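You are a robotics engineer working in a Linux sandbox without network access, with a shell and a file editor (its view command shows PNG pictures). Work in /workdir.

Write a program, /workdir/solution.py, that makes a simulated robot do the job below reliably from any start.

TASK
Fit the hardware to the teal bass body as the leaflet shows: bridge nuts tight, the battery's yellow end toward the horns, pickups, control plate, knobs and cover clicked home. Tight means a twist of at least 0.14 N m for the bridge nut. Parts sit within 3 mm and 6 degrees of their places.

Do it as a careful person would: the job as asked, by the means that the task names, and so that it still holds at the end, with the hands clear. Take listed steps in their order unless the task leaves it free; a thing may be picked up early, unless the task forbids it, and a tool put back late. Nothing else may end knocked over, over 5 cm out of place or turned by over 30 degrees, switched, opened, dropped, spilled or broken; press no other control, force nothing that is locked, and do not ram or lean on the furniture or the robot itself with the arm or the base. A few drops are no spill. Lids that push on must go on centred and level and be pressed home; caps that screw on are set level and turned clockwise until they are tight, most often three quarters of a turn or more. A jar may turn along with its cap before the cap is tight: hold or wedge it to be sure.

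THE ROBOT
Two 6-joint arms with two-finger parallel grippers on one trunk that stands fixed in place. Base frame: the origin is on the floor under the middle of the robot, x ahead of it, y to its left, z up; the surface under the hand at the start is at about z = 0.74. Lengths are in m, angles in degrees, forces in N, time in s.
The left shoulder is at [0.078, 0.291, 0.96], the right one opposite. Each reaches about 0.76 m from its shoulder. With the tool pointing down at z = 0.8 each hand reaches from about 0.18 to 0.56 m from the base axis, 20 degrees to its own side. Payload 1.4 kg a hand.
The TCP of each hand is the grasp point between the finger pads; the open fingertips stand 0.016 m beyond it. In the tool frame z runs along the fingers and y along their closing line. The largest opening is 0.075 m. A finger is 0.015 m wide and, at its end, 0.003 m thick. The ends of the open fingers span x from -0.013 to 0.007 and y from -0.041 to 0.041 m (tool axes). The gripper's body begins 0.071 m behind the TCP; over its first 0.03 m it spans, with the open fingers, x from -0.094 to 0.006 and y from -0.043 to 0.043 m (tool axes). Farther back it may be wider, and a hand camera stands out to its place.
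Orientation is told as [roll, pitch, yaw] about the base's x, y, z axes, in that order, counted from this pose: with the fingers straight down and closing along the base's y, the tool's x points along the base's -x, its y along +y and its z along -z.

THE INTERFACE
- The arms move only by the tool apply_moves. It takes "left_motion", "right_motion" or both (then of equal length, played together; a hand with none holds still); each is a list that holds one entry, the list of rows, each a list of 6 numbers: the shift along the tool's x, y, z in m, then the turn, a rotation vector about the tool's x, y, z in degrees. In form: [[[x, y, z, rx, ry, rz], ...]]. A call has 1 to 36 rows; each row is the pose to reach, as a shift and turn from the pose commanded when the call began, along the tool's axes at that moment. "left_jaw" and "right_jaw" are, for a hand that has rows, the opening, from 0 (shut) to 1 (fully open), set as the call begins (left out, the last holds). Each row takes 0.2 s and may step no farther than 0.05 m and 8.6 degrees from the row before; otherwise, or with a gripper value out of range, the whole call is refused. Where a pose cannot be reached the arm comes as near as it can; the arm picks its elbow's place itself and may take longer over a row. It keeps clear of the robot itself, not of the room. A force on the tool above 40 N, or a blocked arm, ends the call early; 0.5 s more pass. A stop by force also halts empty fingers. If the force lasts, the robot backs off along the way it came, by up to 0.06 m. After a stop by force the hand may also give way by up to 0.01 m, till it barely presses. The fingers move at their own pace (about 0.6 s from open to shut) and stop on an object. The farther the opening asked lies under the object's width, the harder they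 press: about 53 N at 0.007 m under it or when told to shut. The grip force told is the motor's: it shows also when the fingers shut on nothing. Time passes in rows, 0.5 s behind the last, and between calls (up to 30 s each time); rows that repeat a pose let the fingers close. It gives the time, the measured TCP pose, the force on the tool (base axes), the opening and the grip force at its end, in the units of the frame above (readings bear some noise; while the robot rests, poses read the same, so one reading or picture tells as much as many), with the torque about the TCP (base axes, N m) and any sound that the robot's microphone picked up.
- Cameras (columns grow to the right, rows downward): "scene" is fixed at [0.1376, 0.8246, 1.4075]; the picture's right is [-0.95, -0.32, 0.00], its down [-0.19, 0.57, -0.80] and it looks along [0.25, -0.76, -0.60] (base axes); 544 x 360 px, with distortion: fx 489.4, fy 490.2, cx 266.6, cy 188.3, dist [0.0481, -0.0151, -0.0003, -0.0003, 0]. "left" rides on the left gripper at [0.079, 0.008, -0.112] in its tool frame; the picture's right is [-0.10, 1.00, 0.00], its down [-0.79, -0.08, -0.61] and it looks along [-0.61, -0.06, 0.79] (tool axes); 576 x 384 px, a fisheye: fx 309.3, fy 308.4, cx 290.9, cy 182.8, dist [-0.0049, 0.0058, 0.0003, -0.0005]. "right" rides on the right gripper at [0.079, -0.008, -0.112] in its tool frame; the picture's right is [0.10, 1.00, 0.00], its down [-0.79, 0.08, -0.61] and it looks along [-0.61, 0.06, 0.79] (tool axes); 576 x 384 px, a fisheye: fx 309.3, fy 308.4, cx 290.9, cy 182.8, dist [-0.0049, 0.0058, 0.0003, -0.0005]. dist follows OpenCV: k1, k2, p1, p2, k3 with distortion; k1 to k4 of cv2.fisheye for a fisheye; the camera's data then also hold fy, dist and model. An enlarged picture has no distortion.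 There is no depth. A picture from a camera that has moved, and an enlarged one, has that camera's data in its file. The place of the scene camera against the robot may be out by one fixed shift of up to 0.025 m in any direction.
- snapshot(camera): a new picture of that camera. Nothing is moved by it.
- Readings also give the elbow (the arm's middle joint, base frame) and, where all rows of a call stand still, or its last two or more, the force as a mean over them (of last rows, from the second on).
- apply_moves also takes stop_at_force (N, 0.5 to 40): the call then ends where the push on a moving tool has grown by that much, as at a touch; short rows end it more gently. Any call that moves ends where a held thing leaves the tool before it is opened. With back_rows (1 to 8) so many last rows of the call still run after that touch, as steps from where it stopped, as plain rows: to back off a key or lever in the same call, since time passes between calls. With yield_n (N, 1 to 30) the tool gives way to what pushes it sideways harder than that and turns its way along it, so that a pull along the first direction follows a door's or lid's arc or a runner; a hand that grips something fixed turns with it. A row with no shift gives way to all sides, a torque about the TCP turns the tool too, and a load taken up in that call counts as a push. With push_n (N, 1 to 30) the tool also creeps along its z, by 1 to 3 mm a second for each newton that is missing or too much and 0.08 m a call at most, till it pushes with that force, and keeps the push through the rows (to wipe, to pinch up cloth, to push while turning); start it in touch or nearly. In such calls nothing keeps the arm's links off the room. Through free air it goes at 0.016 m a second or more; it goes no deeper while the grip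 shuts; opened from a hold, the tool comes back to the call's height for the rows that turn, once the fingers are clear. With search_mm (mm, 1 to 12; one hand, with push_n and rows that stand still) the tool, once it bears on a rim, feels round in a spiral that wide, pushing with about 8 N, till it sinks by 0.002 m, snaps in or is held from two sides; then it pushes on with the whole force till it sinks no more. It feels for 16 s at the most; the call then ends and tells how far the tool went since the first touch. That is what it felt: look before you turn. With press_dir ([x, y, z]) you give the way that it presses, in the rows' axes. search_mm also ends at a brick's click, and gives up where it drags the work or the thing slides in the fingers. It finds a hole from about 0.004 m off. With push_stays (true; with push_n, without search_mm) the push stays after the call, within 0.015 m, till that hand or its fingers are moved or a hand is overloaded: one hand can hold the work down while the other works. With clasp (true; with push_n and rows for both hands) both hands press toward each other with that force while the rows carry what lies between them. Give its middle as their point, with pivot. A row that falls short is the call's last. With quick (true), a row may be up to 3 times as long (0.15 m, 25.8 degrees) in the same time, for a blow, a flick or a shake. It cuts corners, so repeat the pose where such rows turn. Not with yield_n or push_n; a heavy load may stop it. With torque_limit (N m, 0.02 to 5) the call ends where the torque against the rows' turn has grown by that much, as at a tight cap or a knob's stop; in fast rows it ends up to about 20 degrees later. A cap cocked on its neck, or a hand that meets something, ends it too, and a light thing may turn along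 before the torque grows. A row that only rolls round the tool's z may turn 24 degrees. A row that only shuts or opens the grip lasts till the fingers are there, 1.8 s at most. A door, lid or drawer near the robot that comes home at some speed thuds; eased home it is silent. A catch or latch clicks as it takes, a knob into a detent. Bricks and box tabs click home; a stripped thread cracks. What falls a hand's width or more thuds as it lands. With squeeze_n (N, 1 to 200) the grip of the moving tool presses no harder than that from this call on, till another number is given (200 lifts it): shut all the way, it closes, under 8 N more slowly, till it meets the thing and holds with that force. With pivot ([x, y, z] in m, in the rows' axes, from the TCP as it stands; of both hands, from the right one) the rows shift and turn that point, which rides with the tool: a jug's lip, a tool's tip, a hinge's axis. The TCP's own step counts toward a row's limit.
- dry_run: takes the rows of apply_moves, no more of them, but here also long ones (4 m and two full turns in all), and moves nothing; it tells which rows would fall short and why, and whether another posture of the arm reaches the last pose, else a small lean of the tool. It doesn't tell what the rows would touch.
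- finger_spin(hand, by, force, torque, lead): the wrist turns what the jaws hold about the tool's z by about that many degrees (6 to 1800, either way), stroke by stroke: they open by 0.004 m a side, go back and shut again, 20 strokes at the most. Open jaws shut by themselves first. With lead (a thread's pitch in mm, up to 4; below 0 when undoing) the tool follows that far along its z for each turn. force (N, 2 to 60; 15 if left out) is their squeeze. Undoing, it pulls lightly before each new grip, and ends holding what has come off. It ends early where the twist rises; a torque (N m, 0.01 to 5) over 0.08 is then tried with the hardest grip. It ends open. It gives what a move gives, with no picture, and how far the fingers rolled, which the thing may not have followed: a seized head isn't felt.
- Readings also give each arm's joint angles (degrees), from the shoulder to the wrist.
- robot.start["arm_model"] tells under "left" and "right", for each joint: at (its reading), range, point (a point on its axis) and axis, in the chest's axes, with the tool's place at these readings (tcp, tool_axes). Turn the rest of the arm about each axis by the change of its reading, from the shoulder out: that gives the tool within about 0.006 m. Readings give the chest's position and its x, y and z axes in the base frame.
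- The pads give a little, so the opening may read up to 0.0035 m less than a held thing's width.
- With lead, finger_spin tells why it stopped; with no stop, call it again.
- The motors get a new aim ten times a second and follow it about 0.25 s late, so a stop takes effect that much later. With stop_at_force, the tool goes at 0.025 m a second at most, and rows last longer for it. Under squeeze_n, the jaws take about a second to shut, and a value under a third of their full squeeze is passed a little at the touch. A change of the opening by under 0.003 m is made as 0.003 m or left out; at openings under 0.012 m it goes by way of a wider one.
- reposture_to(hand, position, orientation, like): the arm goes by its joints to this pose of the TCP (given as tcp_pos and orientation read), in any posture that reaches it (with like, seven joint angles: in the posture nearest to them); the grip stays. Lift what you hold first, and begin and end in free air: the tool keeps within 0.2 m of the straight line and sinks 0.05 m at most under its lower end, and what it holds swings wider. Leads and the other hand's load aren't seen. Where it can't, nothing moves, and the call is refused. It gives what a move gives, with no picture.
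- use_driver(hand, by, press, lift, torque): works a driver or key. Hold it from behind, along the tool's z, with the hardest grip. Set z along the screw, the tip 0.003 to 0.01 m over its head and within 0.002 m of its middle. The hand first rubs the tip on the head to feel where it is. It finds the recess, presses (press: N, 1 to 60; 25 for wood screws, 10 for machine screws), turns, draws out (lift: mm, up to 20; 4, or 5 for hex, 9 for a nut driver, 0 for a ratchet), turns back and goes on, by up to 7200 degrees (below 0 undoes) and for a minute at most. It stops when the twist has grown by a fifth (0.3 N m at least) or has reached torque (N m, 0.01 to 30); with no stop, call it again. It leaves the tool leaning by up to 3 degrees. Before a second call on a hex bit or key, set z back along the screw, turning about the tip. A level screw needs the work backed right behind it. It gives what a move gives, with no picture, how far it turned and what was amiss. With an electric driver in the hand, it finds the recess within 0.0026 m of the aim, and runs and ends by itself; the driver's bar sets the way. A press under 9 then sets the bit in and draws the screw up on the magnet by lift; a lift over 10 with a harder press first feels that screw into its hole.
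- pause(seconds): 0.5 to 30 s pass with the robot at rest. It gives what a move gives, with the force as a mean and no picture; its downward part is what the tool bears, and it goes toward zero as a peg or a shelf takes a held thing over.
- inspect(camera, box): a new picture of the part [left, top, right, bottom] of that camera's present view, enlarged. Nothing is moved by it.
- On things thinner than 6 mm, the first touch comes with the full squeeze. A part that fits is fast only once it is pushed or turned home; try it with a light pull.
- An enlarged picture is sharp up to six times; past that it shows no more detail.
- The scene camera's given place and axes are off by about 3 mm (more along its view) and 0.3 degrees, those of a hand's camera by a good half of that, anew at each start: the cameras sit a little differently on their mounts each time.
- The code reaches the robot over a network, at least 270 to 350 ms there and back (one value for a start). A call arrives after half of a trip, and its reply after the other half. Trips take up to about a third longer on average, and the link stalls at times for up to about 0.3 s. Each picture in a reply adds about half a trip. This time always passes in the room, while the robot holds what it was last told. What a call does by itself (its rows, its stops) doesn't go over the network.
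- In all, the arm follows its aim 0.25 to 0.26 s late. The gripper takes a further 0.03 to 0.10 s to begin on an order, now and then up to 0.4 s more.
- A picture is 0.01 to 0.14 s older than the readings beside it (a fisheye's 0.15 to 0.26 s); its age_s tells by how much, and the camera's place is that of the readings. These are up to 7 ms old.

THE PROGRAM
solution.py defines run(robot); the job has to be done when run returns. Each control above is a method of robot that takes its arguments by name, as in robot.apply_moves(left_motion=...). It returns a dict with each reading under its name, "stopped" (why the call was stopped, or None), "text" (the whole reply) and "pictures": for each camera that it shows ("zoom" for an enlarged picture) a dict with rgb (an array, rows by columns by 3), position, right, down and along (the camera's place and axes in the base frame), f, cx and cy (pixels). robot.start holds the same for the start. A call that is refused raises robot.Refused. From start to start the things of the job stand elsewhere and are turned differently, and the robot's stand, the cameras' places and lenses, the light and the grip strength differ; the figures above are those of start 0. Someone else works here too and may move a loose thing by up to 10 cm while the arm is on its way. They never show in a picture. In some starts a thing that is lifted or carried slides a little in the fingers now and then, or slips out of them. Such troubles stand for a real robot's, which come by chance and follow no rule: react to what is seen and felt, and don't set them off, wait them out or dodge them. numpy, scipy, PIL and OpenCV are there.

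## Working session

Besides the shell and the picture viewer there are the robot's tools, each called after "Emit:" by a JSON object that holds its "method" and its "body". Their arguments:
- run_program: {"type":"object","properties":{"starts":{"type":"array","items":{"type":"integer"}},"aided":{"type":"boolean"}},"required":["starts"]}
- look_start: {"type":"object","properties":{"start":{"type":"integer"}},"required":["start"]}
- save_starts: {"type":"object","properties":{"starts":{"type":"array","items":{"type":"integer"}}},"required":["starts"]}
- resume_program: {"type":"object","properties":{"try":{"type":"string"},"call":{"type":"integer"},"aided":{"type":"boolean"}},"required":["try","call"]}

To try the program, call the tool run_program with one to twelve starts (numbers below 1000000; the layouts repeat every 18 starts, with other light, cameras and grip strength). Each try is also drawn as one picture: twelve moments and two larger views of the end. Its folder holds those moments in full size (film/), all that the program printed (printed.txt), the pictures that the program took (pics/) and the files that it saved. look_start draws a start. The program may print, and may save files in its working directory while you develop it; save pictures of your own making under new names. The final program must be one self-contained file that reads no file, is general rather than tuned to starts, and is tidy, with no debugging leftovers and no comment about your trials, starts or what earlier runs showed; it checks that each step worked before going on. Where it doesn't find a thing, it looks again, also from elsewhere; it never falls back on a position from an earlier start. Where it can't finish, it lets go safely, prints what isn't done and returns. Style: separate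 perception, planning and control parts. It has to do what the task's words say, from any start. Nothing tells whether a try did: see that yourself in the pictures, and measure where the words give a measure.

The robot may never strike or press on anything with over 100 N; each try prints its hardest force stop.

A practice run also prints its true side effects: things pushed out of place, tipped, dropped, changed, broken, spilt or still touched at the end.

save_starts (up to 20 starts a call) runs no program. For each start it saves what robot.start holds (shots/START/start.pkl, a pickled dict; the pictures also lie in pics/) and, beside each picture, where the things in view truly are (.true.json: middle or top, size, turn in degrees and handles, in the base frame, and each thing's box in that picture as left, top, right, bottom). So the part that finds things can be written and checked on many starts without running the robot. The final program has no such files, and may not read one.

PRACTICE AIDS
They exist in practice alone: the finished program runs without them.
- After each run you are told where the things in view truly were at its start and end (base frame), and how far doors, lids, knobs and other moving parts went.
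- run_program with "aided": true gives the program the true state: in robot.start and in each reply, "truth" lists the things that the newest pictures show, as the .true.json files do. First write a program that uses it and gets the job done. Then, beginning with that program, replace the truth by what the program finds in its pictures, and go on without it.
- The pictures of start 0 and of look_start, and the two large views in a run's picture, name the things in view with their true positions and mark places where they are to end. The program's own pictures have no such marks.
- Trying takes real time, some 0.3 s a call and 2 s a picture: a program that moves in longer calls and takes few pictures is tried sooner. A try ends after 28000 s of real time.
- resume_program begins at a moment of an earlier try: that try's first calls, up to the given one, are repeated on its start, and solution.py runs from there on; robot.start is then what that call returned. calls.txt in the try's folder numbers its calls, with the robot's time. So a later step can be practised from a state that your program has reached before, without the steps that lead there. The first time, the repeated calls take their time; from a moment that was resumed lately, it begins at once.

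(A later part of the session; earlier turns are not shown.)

```bash
cd /workdir && cat src/70_control.py src/76_bench.py
```

```text
# ======================================================================================
# Control: one arm with its hand and camera
# ======================================================================================

class Link:
    """The robot, its latest readings and the snaps that it has heard."""

    def __init__(self, robot):
        self.robot, self.readings, self.snaps = robot, robot.start, 0

    def call(self, control, **arguments):
        try:
            reply = getattr(self.robot, control)(**arguments)
        except self.robot.Refused as refusal:
            raise Trouble(f"{control} was refused: {refusal}") from None
        if "left_tcp_pos" in reply:
            self.readings = reply
        self.snaps += any(line.startswith("heard") and ("snap" in line or "click" in line)
                          for line in reply["text"].splitlines())
        return reply


class Arm:
    """Moves are given as true poses or angles. The soft joints trail their command by a lead."""

    PLAY = np.array([0.18, 0.42, 0.12, 0.2, 0.28, 0.18])
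    STIFFNESS = np.radians([80, 80, 80, 10, 10, 10])

    def __init__(self, link, hand):
        self.link, self.hand = link, hand
        self.kinematics = Kinematics(link.robot.start, hand)
        self.mount, self.white = np.eye(4), np.ones(3)
        self.lead = np.zeros(6)
        self.load = self.lens = None
        self.first = link.robot.start["pictures"][hand]
        self.set_mount(np.eye(4))

    def reading(self, name):
        return np.array(self.link.readings[f"{self.hand}_{name}"], float)

    @property
    def read(self):
        pose = shift(self.reading("tcp_pos"))
        pose[:3, :3] = Rotation.from_euler("xyz", self.reading("orientation"), True).as_matrix()
        return pose @ DOWN

    @property
    def joints(self):
        q, told = self.kinematics.ideal.solve(self.read), np.delete(self.reading("joint angles"), 2)
        return q if np.abs(q - told).max() < 1 else told

    @property
    def angles(self):
        q = self.joints
        return q + self.kinematics.error(q)

    @property
    def tool(self):
        return self.kinematics.forward(self.angles)

    @property
    def opening(self):
        return float(self.reading("width"))

    def set_mount(self, mount):
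        """Take over how the camera truly sits, against the place that is told for it."""
        start, self.link.readings = self.link.readings, self.link.robot.start
        self.mount = mount
        self.lens = self.view(self.first)
        self.lens.pose = self.lens.local
        self.link.readings = start

    def view(self, picture):
        view = View(picture)
        view.hand, view.read, view.white = self.hand, self.read, self.white
        view.local = self.mount @ inverse(view.read) @ view.pose
        view.pose = self.tool @ view.local
        view.blockers = [(shape, inverse(view.local) @ pose)
                         for shape, pose in hand_solids(self.opening)]
        return view

    def snapshot(self):
        return self.view(self.link.call("snapshot", camera=self.hand)["pictures"][self.hand])

    def enlarge(self, points, border=0.0):
        """An enlarged picture of these points and so much around them."""
        tool = self.tool
        local = apply(inverse(tool), points)
        pixels = self.lens.project(local)
        low, high, size = pixels.min(0), pixels.max(0), self.lens.size
        half = 0.55 * (high - low).max() + border * self.lens.scale(local.mean(0))
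        half = int(np.clip(half, size[0] / 12, size[1] / 2 - 2))
        x, y = np.clip((low + high) / 2, half, size - half - 1).astype(int).tolist()
        reply = self.link.call("inspect", camera=self.hand,
                               box=[x - half, y - half, x + half, y + half])
        return self.view(reply["pictures"]["zoom"])

    def send(self, rows, opening=None, **options):
        if opening is not None:
            options[f"{self.hand}_jaw"] = float(np.clip(opening / OPEN, 0, 1))
        motion = [np.round(rows, 6).tolist()]
        return self.link.call("apply_moves", **{f"{self.hand}_motion": motion}, **options)

    def rest(self, rows=1, opening=None, **options):
        return self.send(np.zeros((rows, 6)), opening, **options)

    def commands(self, way):
        """Joint commands for a sequence of true angles, each leading by the joints' friction."""
        reads = np.vstack([self.joints, self.kinematics.reading(np.asarray(way))])
        if not np.isfinite(reads).all():
            raise Trouble("a pose is out of reach")
        leads = [np.clip(self.lead, -self.PLAY, self.PLAY)]
        for step in np.diff(reads, axis=0):
            edge = np.sign(step) * self.PLAY
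            leads.append(edge + (leads[-1] - edge) * np.exp(-np.abs(step) / 0.2))
        return np.vstack([reads[0] + self.lead, (reads + leads)[1:]])

    def follow(self, way, stride=0.04, sweep=7.5, settle=2, bearing=False, **options):
        """Pass through a close sequence of true angles, in rows of at most that size.

        Unless the tool is bearing on something, what it falls short is put down to the arm's sag,
        and a stop is trouble.
        """
        commands, forward = self.commands(way), self.kinematics.ideal.forward
        poses = forward(commands)
        cost = [max(d / stride, a / sweep, 1e-9) for d, a in map(gap, poses, poses[1:])]
        run = np.r_[0, np.cumsum(cost)]
        marks = np.linspace(0, run[-1], 1 + int(np.ceil(run[-1])))[1:]
        origin, poses = poses[0], list(forward(np.stack(
            [np.interp(marks, run, column) for column in commands.T], -1)))
        while True:
            count = next((k for k, pose in enumerate(poses)
                          if k >= 36 - settle or gap(origin, pose)[1] > 150), len(poses))
            rows = [twist(inverse(origin) @ pose) for pose in poses[:count]]
            origin, poses = poses[count - 1], poses[count:]
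            reply = self.send(rows + rows[-1:] * (0 if poses else settle), **options)
            if reply["stopped"] or not poses:
                break
        self.lead = (commands[-1] - self.joints) * (not reply["stopped"])
        if not bearing:
            self.lead = np.clip(self.lead, -self.PLAY, self.PLAY)
            if reply["stopped"]:
                raise Trouble(f"the {self.hand} arm was stopped: {reply['stopped']}")
        return reply

    def glide(self, *targets, stride=0.015, **options):
        """Move the tool straight from one of these poses to the next."""
        poses = []
        for start, target in zip((self.tool,) + targets, targets):
            move = twist(inverse(start) @ target)
            count = 2 + int(max(np.linalg.norm(move[:3]) / 0.01, np.linalg.norm(move[3:]) / 3))
            poses += [start @ untwist(share * move) for share in np.linspace(0, 1, count)[1:]]
        return self.follow(self.kinematics.solve(np.array(poses)), stride, **options)

    def settle_at(self, target, within=0.0007, tries=5):
        """Correct the pose until the readings tell that the tool is there."""
        for count in range(tries):
            tool = self.tool
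            miss = (target - tool)[:3, 3] * [1, 1, 0.5]
            if np.linalg.norm(miss) < within and gap(tool, target)[1] < 0.8:
                break
            share = 1.0 if count == 0 else 0.8
            self.glide(tool @ untwist(share * twist(inverse(tool) @ target)))

    def bear_down(self, tool, point, force):
        """Keep this pose and press straight down at a point, by leading each soft joint."""
        q, local = self.kinematics.solve(tool), apply(inverse(tool), point[None])
        moved = apply(self.kinematics.forward(q + 0.01 * np.eye(6)), local)[:, 0]
        torques = force * (point[2] - moved[:, 2]) / np.radians(0.01)
        return self.follow([q + torques / self.STIFFNESS], 0.008, 2.5, 3, bearing=True)

    def relax(self):
        """Stop pressing, and stay where the tool is."""
        self.glide(self.tool, stride=0.012, bearing=True)

    def rise(self, height):
        self.glide(hovering(self.tool, height))

    def go(self, terrain, goal, opening=None, margin=0.012):
        """Travel to these true angles, clear of the terrain."""
        if not np.isfinite(goal).all():
            raise Trouble("a pose is out of reach")
        if opening is not None and abs(opening - self.opening) > 0.003:
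            self.rest(2, opening)
        for room in (margin, margin / 3):
            way = plan_route(terrain, self.kinematics, self.angles, goal, self.opening, self.load,
                             room)
            if way:
                self.follow(np.vstack([between(a, b) for a, b in zip(way, way[1:])]))
                return
        raise Trouble(f"no clear way for the {self.hand} arm")

    def back_off(self, terrain):
        """Stop pressing and draw the hand up until it is well clear of the terrain."""
        self.relax()
        for _ in range(4):
            if arm_fits(terrain, self.kinematics, self.angles[None], self.opening, 0.015,
                        self.load)[0]:
                break
            tools = [hovering(self.tool, 0.025), self.tool @ shift(0, 0, -0.025)]
            self.glide(max(tools, key=lambda tool: min(
                self.kinematics.slack(self.kinematics.solve(tool)), 1)))


# ======================================================================================
# Control: looking over the workplace
# ======================================================================================

PARKED = np.array([-50.0, -10, 115, 75, 90, 0])


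class Bench:
    """What is known of the workplace, and the moves that find it out."""

    def __init__(self, robot):
        self.link = Link(robot)
        self.arms = {hand: Arm(self.link, hand) for hand in HANDS}
        self.rng = np.random.default_rng(0)
        self.body = self.mat = self.bare = None
        self.loose, self.fitted, self.last_seen = [], [], {}
        self.clutter = np.zeros(Terrain.GRID.shape, np.float32)

    def settle(self, body, mat):
        """Take over the places of the body and the mat; the fitted parts ride with the body."""
        body = level(body, BODY_TOP)
        for part in self.fitted:
            part.pose = body @ inverse(self.body) @ part.pose
        self.body, self.mat = body, level(mat, MAT_TOP)
        self.bare = Terrain.around(self.mat, self.body)

    def terrain(self, without=(), doubted=0.0):
        """All that is known but these parts, the clutter taken as lower by so much."""
        ground = Terrain(np.maximum(self.bare.heights, self.clutter - doubted))
        return ground.plus([(part.kind.shape, part.pose) for part in self.loose + self.fitted
                            if part not in without])

    def room_for(self, part, doubted):
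        """The terrain in which a part is handled; fingers on a saddle pass close by the next."""
        alike = [other for other in self.fitted if other.kind is part.kind is SADDLE]
        return self.terrain([part] + alike, doubted).plus(
            [(SADDLE_CORE, other.pose) for other in alike if other is not part])

    def missing(self, kind, support=0.0):
        return len(kind.seats) - sum(part.kind is kind and part.support > support
                                     for part in self.loose + self.fitted)

    def seated(self, kind, number):
        return next((part for part in self.fitted if part.kind is kind and part.number == number),
                    None)

    def lose(self, part):
        """Note that a part is no longer where it was thought to be."""
        for parts in (self.loose, self.fitted):
            if part in parts:
                parts.remove(part)
        self.last_seen[part.kind] = part.centre

    def use(self, hand, margin=0.012):
        """That arm, with the other one out of its way."""
        for other in self.arms.values():
            if other.hand != hand and np.abs(other.angles - PARKED).max() > 12:
                other.go(self.terrain(), PARKED, margin=margin)
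        return self.arms[hand]

    def set_up(self):
        body = level(self.find_body(), BODY_TOP)
        self.settle(body, guess_mat(body))
        self.calibrate()

    def find_body(self):
        """A first place for the body: from the first pictures, or else by looking around."""
        for arm in self.arms.values():
            fit = sight_body([arm.view(arm.first)], None, 0, 0)
            if fit:
                return fit.pose
        high = Terrain(np.full(Terrain.GRID.shape, TABLE_TOP + 0.12, np.float32))
        self.bare = high.plus([(PLATFORM, np.eye(4))])
        for hand, reach, inward in product(HANDS, (0.25, 0.33), (45, 10)):
            arm = self.use(hand)
            out = turn(Z, -arm.kinematics.side * inward)
            tool = shift(arm.kinematics.base + 0.03 * Z) @ out @ shift(reach, 0, 0) @ DOWN
            arm.go(self.bare, arm.kinematics.solve(tool), OPEN)
            fit = sight_body([arm.snapshot()], None, 0, 0)
            if fit:
                return fit.pose
        raise Trouble("the bass body is not to be seen")

    def find_body_again(self):
        """Look whether the body still lies where it did."""
        view = self.look_at(self.body[:3, 3], 0.3, distances=(0.27, 0.34)).snapshot()
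        fit = sight_body([view], self.body, 6, 2)
        if fit and gap(fit.pose, self.body)[0] > 0.004:
            self.settle(fit.pose, self.mat)

    def measure_mount(self, arm):
        views = []
        for opening in (0.025, OPEN):
            arm.rest(4, opening)
            view = arm.enlarge(apply(arm.tool, [(0, y, 0) for y in (-0.04, 0.04)]))
            view.pose, view.blockers = view.local, []
            views.append((view, arm.opening))
        arm.set_mount(fit_mount(views) @ arm.mount)

    def sight_from_afar(self, arm, postures):
        """Look at the body from a posture that is unlike the earlier ones."""
        margin = 0.03 if len(postures) > 1 else 0.05
        targets = apply(self.body, BODY.point[::20])
        q, shown, _ = sight_options(self.bare, arm.kinematics, arm.lens, targets, (0.2, 0.34),
                                    margin, self.rng)
        if not len(q):
            raise Trouble("the body is out of the arm's sight")
        unlike = np.min([np.linalg.norm((q - p) * [0.3, 1, 1, 1, 1, 0.5], axis=1)
                         for p in postures], 0) if postures else 100 - 30 * travel(arm.angles, q)
        arm.go(self.bare, q[np.argmax(unlike * np.minimum(shown.mean(1), 0.75) ** 3)], OPEN, margin)
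        if not postures:
            self.measure_mount(arm)
        postures.append(arm.angles)
        view = arm.snapshot()
        return view, sight_body([view], self.body, *((15, 4) if len(postures) < 3 else (4, 1)))

    def calibrate(self, looks=7):
        """Measure both arms' errors against the body, and find the mat."""
        kinematics = {hand: arm.kinematics for hand, arm in self.arms.items()}
        sightings, views = [], []
        for hand in HANDS:
            arm, postures = self.use(hand, 0.04), []
            for _ in range(looks):
                view, fit = self.sight_from_afar(arm, postures)
                if fit:
                    tool = arm.tool
                    sightings.append(Sighting(hand, arm.joints,
                                              inverse(tool) @ fit.pose, fit.information))
                    views.append((view, inverse(fit.pose) @ view.pose))
                    body, misses = calibrate(kinematics, sightings, self.body)
                    self.settle(body, guess_mat(body))
        for view, against_body in views:
            view.pose = self.body @ against_body
        views = [view for view, _ in views]
        for hand, arm in self.arms.items():
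            own = [view for view in views if view.hand == hand]
            arm.white = mat_colour(own, self.body)
            for view in own:
                view.balance(arm.white)
        self.settle(self.body, fit_mat(views, self.body).pose)

    def floor(self, top=MAT_TOP):
        """Points up to that level where a part can lie within an arm's reach."""
        places = np.stack(np.mgrid[-0.21:0.36:0.02, -0.52:0.521:0.02, 0:1], -1).reshape(-1, 3)
        points = apply(self.mat, places)
        points[:, 2] = self.bare.height(points) + 0.008
        reach = [np.linalg.norm((points - arm.kinematics.base)[:, :2], axis=1)
                 for arm in self.arms.values()]
        return points[(self.bare.height(points, 0.006) < top + 0.003) & (np.min(reach, 0) < 0.68)]

    def survey(self, points):
        """Views that show these points from near and from above, as far as that can be."""
        terrain, unseen = self.terrain(doubted=1), np.ones(len(points), bool)
        high = Terrain(np.maximum(terrain.heights, BODY_TOP))
        for hand in sorted(HANDS, key=lambda hand: -travel(self.arms[hand].angles, PARKED)):
            side = self.arms[hand].kinematics.side
            for _ in range(8):
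                todo = np.flatnonzero(unseen & (side * points[:, 1] > -0.03))
                if len(todo) < 3:
                    break
                arm = self.arms[hand]
                q, shown, ray = sight_options(terrain, arm.kinematics, arm.lens, points[todo],
                                              (0.22, 0.32), 0.05, self.rng)
                shown &= (np.linalg.norm(ray, axis=2) < 0.4) & (angle(ray, Z) < 50)
                if not len(q) or shown.sum(1).max() < 3:
                    break
                best = np.argmax(shown.sum(1) * (1 - 0.1 * travel(arm.angles, q)))
                self.use(hand).go(high, q[best], OPEN, 0.004)
                unseen[todo[shown[best]]] = False
                yield arm.snapshot()

    def look_at(self, point, size, earlier=(), axis=Z, distances=(0.19, 0.25)):
        """Bring a camera near a point: away from the earlier views, and facing along the axis."""
        terrain = self.terrain(doubted=0.015)
        high = Terrain(np.maximum(terrain.heights, BODY_TOP))
        targets = point + np.array(list(product((0, -1, 1), (0, -1, 1), [0]))) * size / 3
        targets[:, 2] = np.clip(terrain.height(targets), point[2] + 0.004, point[2] + 0.05)

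        def remoteness(arm):
            parked = np.abs(arm.angles - PARKED).max() < 12
            return np.linalg.norm((point - arm.kinematics.base)[:2]) + 0.08 * parked

        for arm in sorted(self.arms.values(), key=remoteness):
            q, shown, ray = sight_options(terrain, arm.kinematics, arm.lens, targets, distances,
                                          0.035, self.rng)
            if len(q) and shown[:, 0].any():
                ray = unit(ray[:, 0])
                unlike = np.min([angle(ray, view.eye - point) for view in earlier]
                                + [np.full(len(q), 50)], 0)
                worth = (4 * shown.mean(1) + 2 * shown[:, 0] - 0.3 * travel(arm.angles, q)
                         - np.abs(angle(ray, Z) - 28) / 30 + unlike / 25
                         + 2 * np.minimum(np.abs(ray @ axis), 0.5))
                self.use(arm.hand).go(high, q[worth.argmax()], OPEN, 0.004)
                return arm
        raise Trouble("no camera can look there")

    def grounds(self, view, points):
        """The view spread over the levels on which these points lie."""
        high = points[:, 2] > BODY_TOP
        return ([Ground(view, self.mat, self.body)] if not high.all() else []) + (
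            [BodyTop(view, self.body)] if high.any() else [])

    def find_parts(self, points, kinds=LEAFLET_ORDER, support=0.6):
        """Look over these points, and then closely at each patch that may be a missing part."""
        blobs = [blob for view in self.survey(points) for ground in self.grounds(view, points)
                 for blob in ground.blobs(self.loose + self.fitted)]

        def order(blob):
            outside = -within_mat(apply(inverse(self.mat), blob.point)) - blob.length / 2
            return np.ceil(max(outside, 0) / 0.02), blob.point[1] > 0, blob.cut, -blob.length

        seen = []
        for blob in sorted(blobs, key=order):
            known = any(part.covers(blob.point[None], 0.011) for part in self.loose)
            again = any(np.linalg.norm(blob.point - other.point) < 0.012
                        and blob.length < 1.5 * other.length for other in seen)
            wanted = any(kind in kinds and self.missing(kind, support) > 0 for kind in blob.kinds())
            near = np.linalg.norm(points - blob.point, axis=1).min() < 0.05 + blob.length / 2
            if wanted and near and not (known and blob.length < 0.14 or again):
                seen.append(blob)
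                with suppress(Trouble):
                    self.examine(blob)

    def seek(self, kind):
        """A loose part of this kind; a missing one is sought near its last place, then all over."""
        floor = self.floor(BODY_TOP)
        away = np.linalg.norm((floor - self.last_seen.get(kind, np.inf))[:, :2], axis=1)
        for points in (floor[away < 0.13], floor, None):
            parts = [part for part in self.loose if part.kind is kind]
            if parts:
                return min(parts, key=lambda part: (not part.studied, angle(part.pose[:3, 2], Z)))
            if points is not None and len(points):
                self.find_parts(points, [kind], 0.0)
        raise Trouble(f"a {kind.name} is not to be found")

    def examine(self, blob):
        """Note the parts that an enlarged picture shows where this patch was."""
        half = max(blob.length / 2, 0.025) + 0.03
        view = self.look_at(blob.point, blob.length).enlarge(blob.point[None], half)
        (ground,), tried, found = self.grounds(view, blob.point[None]), [], []
        while True:
            terrain = self.terrain(doubted=1)
            patches = [patch for patch in ground.blobs(self.loose + self.fitted)
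                       if np.linalg.norm(patch.point - blob.point) < half - 0.015]
            for patch in patches:
                for kind in patch.kinds():
                    if not any(kind is other and np.linalg.norm(patch.point - point) < 0.006
                               for other, point in tried):
                        tried.append((kind, patch.point))
                        found.append(recognise(kind, [view], patch.point, patch.span(kind), terrain))
            found = [finding for finding in found if finding.credible and not any(
                part.covers(finding.core, 0.0) for part in self.loose + self.fitted)]
            if not found:
                return
            best = max(found, key=lambda finding: finding.evidence)
            found.remove(best)
            self.loose.append(Part(best.kind, grounded(best.kind, best.pose), best.support))
            if self.missing(best.kind) < 0:
                self.loose.remove(min((part for part in self.loose if part.kind is best.kind),
                                      key=lambda part: part.support))

    def study(self, part):
        """Look at a part from several sides; note how it lies and what stands around it."""
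        kind, zooms, wides, terrain = part.kind, [], [], self.terrain([part], 1)
        while len(zooms) < 4:
            arm = self.look_at(part.centre, kind.size, zooms, part.pose[:3, 2])
            zooms.append(arm.enlarge(part.centre[None], kind.size / 2 + 0.022))
            wides.append(arm.snapshot())
            if len(zooms) > 1:
                found = recognise(kind, zooms[-3:], part.centre, 0.01, terrain)
                plain = (gap(flattened(kind, found.pose), np.eye(4))[1] < 4
                         and within_mat(apply(inverse(self.mat), part.hull)).min() > 0.02)
                if found.sureness > 0.5 and (len(zooms) > 2 or found.credible and plain):
                    break
        if not found.credible:
            self.lose(part)
            raise Trouble(f"the {kind.name} is not where it was")
        part.pose, part.studied = grounded(kind, found.pose), True
        for view, pose in zip(wides[-3:], found.poses):
            view.pose = shift(part.centre - apply(pose, kind.middle)) @ view.pose
        self.map_clutter(part.centre, wides[-3:])

    def map_clutter(self, centre, views, half=0.11):
        grid = Terrain.GRID
        window = tuple(slice(*ends) for ends in zip(grid.index(centre - half),
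                                                    grid.index(centre + half)))
        places = grid.points(0)[window]
        heights = carve([Ground(view, self.mat, self.body) for view in views], self.loose, places)
        shaded = self.bare.height(places, 0.03) > MAT_TOP + 0.02
        self.clutter[window] = np.where(shaded, 0, heights)
```

```bash
cd /workdir && cat src/80_handling.py src/90_job.py
```

```text
# ======================================================================================
# Control: taking parts, setting them down and putting them in
# ======================================================================================

STROKE_STEP = 5


def nearest_twin(kind, seat, pose):
    """The seat, turned as the part may be so that it is nearest to this pose."""
    if kind.round:
        return shift(seat[:3, 3]) @ swing(pose[:3, 2], seat[:3, 2]) @ spin(pose)
    return min(seat @ kind.twins, key=lambda twin: gap(twin, pose)[1])


class Hold:
    """A part between an arm's fingers; the grip is its pose in the tool's frame."""

    def __init__(self, arm, part, grip, carry):
        self.arm, self.part, self.kind, self.width = arm, part, part.kind, carry.width
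        self.way_back = replace(carry, place=arm.tool, grasp=inverse(grip), rest=part.pose)
        self.set_grip(grip)

    def set_grip(self, grip):
        shape = self.kind.shape
        self.grip, self.arm.load = grip, apply(grip, np.vstack([shape.hull, shape.skin[::4]]))

    @property
    def pose(self):
        return self.arm.tool @ self.grip

    @property
    def firm(self):
        return -0.0045 < self.arm.opening - self.width < 0.003

    def tool_for(self, pose):
        return pose @ inverse(self.grip)

    def check(self):
        if not self.firm:
            raise Trouble(f"the {self.kind.name} is not in the fingers as it should be")

    def refit(self, view, play, blockers=()):
        """See how the part sits, known to so many mm; it may have slid down or swung."""
        self.check()
        tool, pose = self.arm.tool, self.pose
        down = np.r_[upward(tool), 0, 0, 0] * 2.5 * MM
        prior = np.linalg.inv(np.linalg.inv(doubt((play, 0.4, play), (0.5, 3, 0.5), tool))
                              + np.outer(down, down))
        pivot = apply(tool, 0.008 * Z)
        fit = fit_shape(self.kind.shape, pose, [view], prior, (2, 1.5, 1, 0.7, 0.5), pivot, blockers)
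        for slid, swung in product((0, 0.005, 0.01), (0, -12, 12)):
            if fit.support < 0.5:
                guess = (shift(pivot - slid * upward(tool)) @ turn(tool[:3, 1], swung)
                         @ shift(-pivot) @ pose)
                other = fit_shape(self.kind.shape, guess, [view], prior / 3,
                                  (4, 3, 2, 1.5, 1, 0.7, 0.5), pivot, blockers)
                fit = other if other.support > fit.support + 0.08 else fit
        if fit.support < 0.25:
            raise Trouble(f"the {self.kind.name} does not show in the fingers")
        self.set_grip(inverse(tool) @ fit.pose)
        return fit

    def lower(self, pose, beyond):
        """Go down gently to this pose of the part, and so much farther as far as it can."""
        self.arm.glide(self.tool_for(shift(0, 0, -beyond) @ pose), stride=0.003, bearing=True)
        self.check()

    def release(self, spare, carried=True):
        """Stop pressing and open the fingers by that much."""
        self.arm.load = None
        self.arm.relax()
        self.arm.rest(3, self.width + spare)
        if carried:
            self.part.pose = self.pose


class Fitter:
    """Brings one part after another to its seat."""

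    def __init__(self, bench):
        self.bench, self.hold = bench, None

    def plan(self, part, seat):
        """The next carry; the clutter counts for less if there is no way otherwise."""
        bench = self.bench
        arms = {hand: arm.kinematics for hand, arm in bench.arms.items()}
        for doubted, askew in ((0, False), (0.005, False), (0.005, True), (0.015, True), (1, True)):
            carry = plan_carry(bench.room_for(part, doubted), arms, part, seat, askew)
            if carry.cost < (np.inf if askew else 16):
                return carry
        raise Trouble(f"no way to take the {part.kind.name} to its seat")

    def sight(self, arm, part):
        """The pose of a loose part as the hand over it sees it."""
        kind, view = part.kind, arm.enlarge(part.hull, 0.014)
        flat = gap(flattened(kind, part.pose), np.eye(4))[1] < 3
        prior = doubt((4, 4, 1.2), (0.7, 0.7, 5) if flat else (3, 3, 5))
        blockers = [(self.bench.terrain([part], 1), np.eye(4), 0.0)]
        fit = max((fit_shape(kind.shape, part.pose, [view], prior, spans + (2, 1.5, 1, 0.7),
                             part.centre, blockers) for spans in ((3,), (7, 5, 3))),
                  key=lambda fit: fit.support)
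        if fit.support < 0.4:
            part.studied = False
            raise Trouble(f"the {kind.name} does not lie as it did")
        return fit.pose

    def take(self, part, carry):
        """Close the fingers on a part, lift it and see how it sits in them."""
        bench = self.bench
        arm = bench.use(carry.hand)
        arm.go(bench.terrain(doubted=0.015), arm.kinematics.solve(hovering(carry.pick)),
               carry.opening, 0.008)
        seen = self.sight(arm, part)
        if part.kind.round:
            seen = nearest_twin(part.kind, seen, part.pose)
        tool, part.pose = seen @ inverse(part.pose) @ carry.pick, seen
        arm.glide(hovering(tool, 0.022))
        arm.settle_at(hovering(tool, 0.022), 0.0012, 2)
        arm.glide(tool, stride=0.006, bearing=True)
        if gap(arm.tool, tool)[0] > 0.0015:
            arm.glide(tool, stride=0.006, bearing=True)
        grip = inverse(arm.tool) @ tool @ inverse(carry.grasp)
        arm.rest(3, 0)
        grip = shift(0, -apply(grip, carry.grasp[:3, 3])[1], 0) @ grip
        self.hold, part.studied = Hold(arm, part, grip, carry), False
        self.hold.check()
        bench.loose.remove(part)
        arm.rise(HOVER + 0.005)
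        self.hold.refit(arm.enlarge(apply(self.hold.pose, part.kind.shape.hull), 0.012), 1.2)

    def let_go(self, spare, parts):
        hold, self.hold = self.hold, None
        hold.release(spare)
        parts.append(hold.part)
        hold.arm.rise(HOVER)

    def set_down(self, carry):
        """Put the held part where the carry ends, so that it comes to lie as planned."""
        bench, hold, arm = self.bench, self.hold, self.hold.arm
        pose = carry.place @ inverse(carry.grasp)
        tool = hold.tool_for(nearest_twin(hold.kind, pose, carry.place @ hold.grip))
        arm.go(bench.terrain(doubted=0.015), arm.kinematics.solve(hovering(tool)), None, 0.008)
        with suppress(Trouble):
            hold.refit(arm.enlarge(apply(hold.pose, hold.kind.shape.hull), 0.012), 0.4)
        pose = nearest_twin(hold.kind, pose, hold.pose)
        arm.settle_at(hold.tool_for(shift(0, 0, 0.008) @ pose), 0.002, 2)
        for beyond in (0.005, 0.009):
            hold.lower(pose, beyond)
            if (pose - hold.pose)[2, 3] < beyond - 0.003:
                break
        self.let_go(WIDE, bench.loose)
        part, ground = hold.part, apply(carry.rest, hold.kind.shape.hull)[:, 2].min()
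        part.pose = lay_down(part.kind, flattened(part.kind, part.pose) @ spin(part.pose),
                             np.r_[part.centre[:2], ground])
        part.studied = True

    def see_seat(self, view, kind, number, hidden):
        """Where a seat truly is, by the body and by the part on which it lies."""
        bench = self.bench
        blockers = [(part.kind.shape, part.pose, MM) for part in bench.fitted] + hidden
        pivot = (bench.body @ kind.seat(number))[:3, 3]
        fit = fit_shape(BODY, bench.body, [view], doubt(1.5, 0.3), (4, 3, 2, 1.5, 1, 0.7, 0.5),
                        pivot, blockers)
        body = fit.pose
        if kind.host:
            blockers = [entry for entry in blockers if entry[0] is not kind.host.shape]
            fit = fit_shape(kind.host.shape, body @ kind.host.seat(0), [view],
                            doubt((0.8, 0.8, 0.4), (0.2, 0.2, 0.7)), (2.5, 2, 1.5, 1, 0.7, 0.5),
                            pivot, blockers + [(BODY_BLOCK, body, -0.5 * MM)])
        if fit.support < 0.3:
            raise Trouble(f"the seat of the {kind.name} does not show")
        if gap(level(body, BODY_TOP), bench.body)[0] > 0.002:
            bench.settle(body, bench.mat)
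        return (fit.pose @ inverse(kind.host.seat(0)) if kind.host else body) @ kind.seat(number)

    def aim(self, number):
        """The seat, as one picture shows it together with the held part."""
        hold, kind = self.hold, self.hold.kind
        seat = self.bench.body @ kind.seat(number)
        view = hold.arm.enlarge(np.vstack([apply(pose, kind.shape.hull)
                                           for pose in (seat, hold.pose)]), 0.028)
        hold.refit(view, 0.3, [(BODY_BLOCK, self.bench.body, 0.0)]
                   + [(part.kind.shape, part.pose, 0.5 * MM) for part in self.bench.fitted])
        seat = self.see_seat(view, kind, number, [(kind.shape, hold.pose, MM)])
        return nearest_twin(kind, seat, hold.pose), view

    def enter(self, carry, number):
        """Hop the held part onto its seat until it sinks in; returns the seat as last seen."""
        bench, hold, arm, kind = self.bench, self.hold, self.hold.arm, self.hold.kind
        entry, caught = kind.entry * MM, (2 if kind is NUT else 3.5) * MM
        seat = nearest_twin(kind, bench.body @ kind.seat(number), carry.place @ hold.grip)
        arm.go(bench.terrain(doubted=0.015),
               arm.kinematics.solve(hold.tool_for(shift(0, 0, entry + 0.012) @ seat)), None, 0.006)
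        for _ in range(2):
            seat, view = self.aim(number)
            arm.settle_at(hold.tool_for(shift(0, 0, entry + 0.004) @ seat), 0.0004, 3)
        drift = np.zeros(3)
        for attempt in range(24):
            aside = 0.45 * MM * np.sqrt(max(attempt - 2, 0)) * turn(Z, 137 * attempt)[:3, 0]
            hold.lower(shift(aside - drift + entry * Z) @ seat, 0.003)
            arm.bear_down(arm.tool, apply(hold.pose, kind.middle), 4.5)
            landed = (hold.pose - seat)[:3, 3] - aside
            seat, view = self.aim(number)
            sunk = entry - (hold.pose - seat)[2, 3]
            if sunk > caught:
                return seat
            drift += 0.4 * landed * [1, 1, 0]
            ray = unit(view.eye - hold.pose[:3, 3])
            hold.set_grip(inverse(arm.tool) @ shift(ray * np.clip(sunk / ray[2], -0.003, 0.003))
                          @ hold.pose)
            arm.rise(0.005)
            arm.settle_at(hold.tool_for(shift(aside + (entry + 0.004) * Z) @ seat), 0.0004, 3)
        raise Trouble(f"the {kind.name} does not enter its seat")

    def press(self, arm, tool, point, forces):
        """Press with growing force until a click is heard; tells whether it was."""
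        link, snaps = self.bench.link, self.bench.link.snaps
        for force in forces:
            if arm.bear_down(tool, point, force)["stopped"] or link.snaps > snaps:
                break
        arm.relax()
        return link.snaps > snaps

    def insert(self, carry, number):
        """Put the held part into its seat, as deep as the fingers can take it, and let go."""
        bench, hold, arm, kind = self.bench, self.hold, self.hold.arm, self.hold.kind
        snaps, seat = bench.link.snaps, self.enter(carry, number)
        seat = shift((hold.pose - seat)[:3, 3] * [1, 1, 0]) @ seat
        home = hand_fits(bench.room_for(hold.part, 1), hold.tool_for(seat)[None],
                         hold.width + RELEASE)[0]
        if kind is NUT:
            seat = shift(0, 0, 0.006) @ seat
        elif not home:
            seat = shift(0, 0, kind.let_go * MM) @ seat
        hold.lower(seat, 0.004 * home)
        if home:
            forces = (10, 18, 26, 33) if kind.clicks else (3,) if kind is NUT else (5,)
            self.press(arm, hold.tool_for(seat), apply(seat, kind.middle), forces)
        self.let_go(RELEASE + MM, bench.fitted)
        hold.part.pose, hold.part.number = bench.body @ kind.seat(number), number
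        hold.part.fast = kind is not NUT and (bench.link.snaps > snaps or not kind.clicks)

    def measure(self, arm, part, number):
        """How far above its seat a fitted part stands."""
        kind, bench = part.kind, self.bench
        arm.rest(2, OPEN)
        view = arm.enlarge(part.hull, 0.028)
        seat = self.see_seat(view, kind, number, [])
        body = seat @ inverse(kind.seat(number))
        blockers = [(BODY_BLOCK, body, 0.0)] + [
            (other.kind.shape, body @ inverse(bench.body) @ other.pose, 0.0)
            for other in bench.fitted if other is not part]
        fit = max((fit_shape(kind.shape, shift(0, 0, height) @ seat, [view],
                             doubt((0.4, 0.4, 3), (1.5, 1.5, 0.7)), (2.5, 2, 1.5, 1, 0.7, 0.5),
                             blockers=blockers)
                   for height in np.arange(0, kind.entry, 3.5) * MM), key=lambda fit: fit.support)
        if fit.support < 0.35:
            bench.lose(part)
            raise Trouble(f"the {kind.name} is not in its seat")
        return (fit.pose - seat)[2, 3]

    def push_home(self, part):
        """Press on a part that lies in its seat with the tips of the closed fingers."""
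        bench, kind = self.bench, part.kind
        terrain = bench.terrain(doubted=1)
        points = apply(part.pose, [(x, 0, 0) for x in ((-0.02, 0.02) if kind is PLATE else (0,))])
        points[:, 2] = terrain.height(points)
        leans = (turns(24)[:, None] @ turn(Y, np.arange(-30, 46, 7.5))).reshape(-1, 4, 4) @ DOWN
        edge = np.where(leans[:, 2, 0] > 0.01, -0.007, np.where(leans[:, 2, 0] < -0.01, 0.007, 0))
        tools = (shift(points)[:, None] @ leans @ shift(-edge, 0, -TIP)).reshape(-1, 4, 4)
        costs = {hand: stance_costs(terrain, arm.kinematics, shift(0, 0, 0.004) @ tools, 0.0)
                 for hand, arm in bench.arms.items()}
        hand = min(HANDS, key=lambda hand: costs[hand].min())
        best = costs[hand].argmin()
        if not np.isfinite(costs[hand][best]):
            raise Trouble(f"no way to press the {kind.name}")
        arm, tool, point = bench.use(hand), tools[best], points[best // len(leans)]
        arm.go(terrain, arm.kinematics.solve(hovering(tool, 0.025)), 0.0, 0.006)
        arm.settle_at(hovering(tool, 0.008), 0.001, 3)
        arm.glide(hovering(tool, -0.003), stride=0.003, bearing=True)
        part.fast |= self.press(arm, tool, point, (10, 18, 26, 33) if kind.clicks else (8,))
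        arm.rise(HOVER)
        return arm

    def turning_ways(self, part, arm, terrain):
        """The tool's poses along the best clockwise stroke on a nut, and how far it turns."""
        best, step = (0, None), STROKE_STEP
        for tilt in np.arange(-30, 46, 7.5):
            tools = (shift(part.pose[:3, 3] + 0.011 * Z) @ turn(Z, -np.arange(0, 720, step))
                     @ turn(Y, tilt) @ DOWN @ shift(0, 0, 0.003 - TIP))
            q = arm.kinematics.solve(tools)
            fits = np.isfinite(stance_costs(terrain, arm.kinematics, tools, 0.0237 + 0.008))
            fits[1:] &= np.abs(np.diff(q, axis=0)).max(1) < 3 * step
            for first in np.flatnonzero(fits[:len(fits) // 2]):
                count = np.cumprod(fits[first:first + 44]).sum()
                if step * (count - 1) - abs(tilt) > best[0]:
                    best = (step * (count - 1) - abs(tilt), tools[first:first + count])
        return best

    def tighten(self, part, number, height, torque=0.3):
        """Screw a nut down its stud, stroke by stroke, until it takes that twist."""
        bench, width = self.bench, 0.0237
        terrain = bench.terrain([part], 1)
        ways = {hand: self.turning_ways(part, arm, terrain) for hand, arm in bench.arms.items()}
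        hand = max(HANDS, key=lambda hand: ways[hand][0])
        if ways[hand][0] < 15:
            raise Trouble("no room to turn the bridge nut")
        arm, way = bench.use(hand), ways[hand][1]
        arm.go(bench.terrain(doubted=1), arm.kinematics.solve(hovering(way[len(way) // 2])), OPEN,
               0.006)
        view = arm.enlarge(part.hull, 0.028)
        way = shift((self.see_seat(view, NUT, number, []) - part.pose)[:3, 3]) @ way
        arm.rest(2, width + 0.008)
        arm.settle_at(shift(0, 0, height + 0.018) @ way[len(way) // 2], 0.001, 2)
        back = way[len(way) // 2::-1]
        turned = 0.0
        while turned < 10 * 360:
            lift = shift(0, 0, max(height - turned / 360 * MM, 0))
            arm.follow(arm.kinematics.solve(lift @ back), sweep=8)
            arm.settle_at(lift @ way[0], 0.001, 2)
            arm.rest(3, 0)
            if not 0.019 < arm.opening < 0.026:
                raise Trouble("the bridge nut is not between the fingers")
            before = arm.reading("ft_torque")[2]
            reply = arm.follow(arm.kinematics.solve(lift @ way), sweep=6, bearing=True,
                               torque_limit=torque)
            tight = reply["stopped"] and self.wring(arm, part, before, torque) > 0.7 * torque
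            reached = np.argmin([gap(arm.tool, tool)[1] for tool in way])
            arm.relax()
            arm.rest(2, width + 0.008)
            if tight:
                part.fast = True
                arm.rise(HOVER)
                return arm
            turned, back = turned + max(reached * STROKE_STEP, 30), way[reached::-1]
        raise Trouble("the bridge nut does not get tight")

    def wring(self, arm, part, before, torque):
        """Turn a gripped nut on by a few degrees, up to that twist; returns the twist felt."""
        start, felt = arm.tool, []
        for degrees in np.arange(2, 15, 1.5):
            tool = shift(part.centre) @ turn(Z, -degrees) @ shift(-part.centre) @ start
            arm.glide(tool, bearing=True, settle=3)
            felt.append(arm.reading("ft_torque")[2] - before)
            if min(felt[-2:]) > torque:
                break
        return np.sort(felt)[-2:].mean()

    def bring(self, kind, number):
        """Put a loose part into that seat, by as many carries as it takes; returns the last arm."""
        bench = self.bench
        part = bench.seek(kind)
        for _ in range(6):
            if not part.studied:
                bench.study(part)
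            carry = self.plan(part, bench.body @ kind.seat(number))
            self.take(part, carry)
            if carry.rest is None:
                self.insert(carry, number)
                return bench.arms[carry.hand]
            self.set_down(carry)
        raise Trouble(f"the {kind.name} does not come to lie as it is needed")

    def fit(self, kind, number):
        """Fill a seat, or go on with the part that is in it, and see that the part is home."""
        bench = self.bench
        arm = (bench.look_at((bench.body @ kind.seat(number, 0.02))[:3, 3], kind.size)
               if bench.seated(kind, number) else self.bring(kind, number))
        part = bench.seated(kind, number)
        for _ in range(3):
            height = self.measure(arm, part, number)
            if height < 0.0018 and part.fast:
                return
            arm = self.tighten(part, number, height) if kind is NUT else self.push_home(part)
        if self.measure(arm, part, number) > 0.0018 or not part.fast:
            raise Trouble(f"the {kind.name} does not go home")

    def recover(self):
        """After a mishap: put back what is still held, and get both hands open and clear."""
        bench, hold = self.bench, self.hold
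        if hold and hold.firm:
            if hold.part in bench.loose:
                bench.loose.remove(hold.part)
            with suppress(Trouble):
                hold.arm.back_off(bench.terrain(doubted=1))
                self.set_down(hold.way_back)
                hold.part.studied = False
        if self.hold:
            self.give_up()
        for arm in bench.arms.values():
            with suppress(Trouble):
                arm.back_off(bench.terrain(doubted=0.015))

    def give_up(self):
        """Open the fingers where they are, after lowering what they may still hold."""
        bench, hold, arm = self.bench, self.hold, self.hold.arm
        self.hold, taken = None, hold.part not in bench.loose
        if taken and arm.opening > 0.004:
            hull = apply(hold.pose, hold.kind.shape.hull)
            drop = (hull[:, 2] - bench.terrain(doubted=1).height(hull)).min()
            with suppress(Trouble):
                arm.glide(shift(0, 0, -drop) @ arm.tool, stride=0.006, bearing=True)
        hold.release(max(arm.opening - hold.width, 0) + WIDE, taken)
        if taken:
            bench.lose(hold.part)


# ======================================================================================
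# The job
# ======================================================================================

class Job:
    """The steps of the leaflet, each tried again after a mishap."""

    ATTEMPTS = 7

    def __init__(self, robot):
        self.bench = Bench(robot)
        self.fitter = Fitter(self.bench)
        self.todo = [kind for kind in LEAFLET_ORDER for _ in kind.seats]

    def persist(self, step, *arguments):
        """Do a step; after a mishap clear the hands, look at the body and try again."""
        for attempt in range(1, self.ATTEMPTS + 1):
            try:
                return step(*arguments)
            except Trouble as trouble:
                if self.bench.body is not None:
                    self.fitter.recover()
                if attempt == self.ATTEMPTS:
                    raise
                print(f"Trying again: {trouble}.")
                if self.bench.body is not None:
                    with suppress(Trouble):
                        self.bench.find_body_again()

    def next_seat(self, kind):
        """The free seat nearest to the robot, as the fingers slant away from it."""
        free = [number for number in range(len(kind.seats)) if not self.bench.seated(kind, number)]
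        return min(free, key=lambda number: (self.bench.body @ kind.seat(number))[0, 3])

    def prepare(self):
        self.persist(self.bench.set_up)
        self.persist(self.bench.find_parts, self.bench.floor())

    def assemble(self):
        while self.todo:
            self.persist(self.fitter.fit, self.todo[0], self.next_seat(self.todo[0]))
            self.todo.pop(0)

    def withdraw(self):
        """Take both hands away from the work."""
        if self.bench.body is not None:
            for arm in self.bench.arms.values():
                with suppress(Trouble):
                    arm.go(self.bench.terrain(), PARKED)


def run(robot):
    job = Job(robot)
    try:
        job.prepare()
        job.assemble()
    except Trouble as trouble:
        print(f"Stopped: {trouble}.")
    job.withdraw()
    print("Not done: " + ", ".join(kind.name for kind in job.todo) + "." if job.todo
          else "All hardware is fitted.")
```

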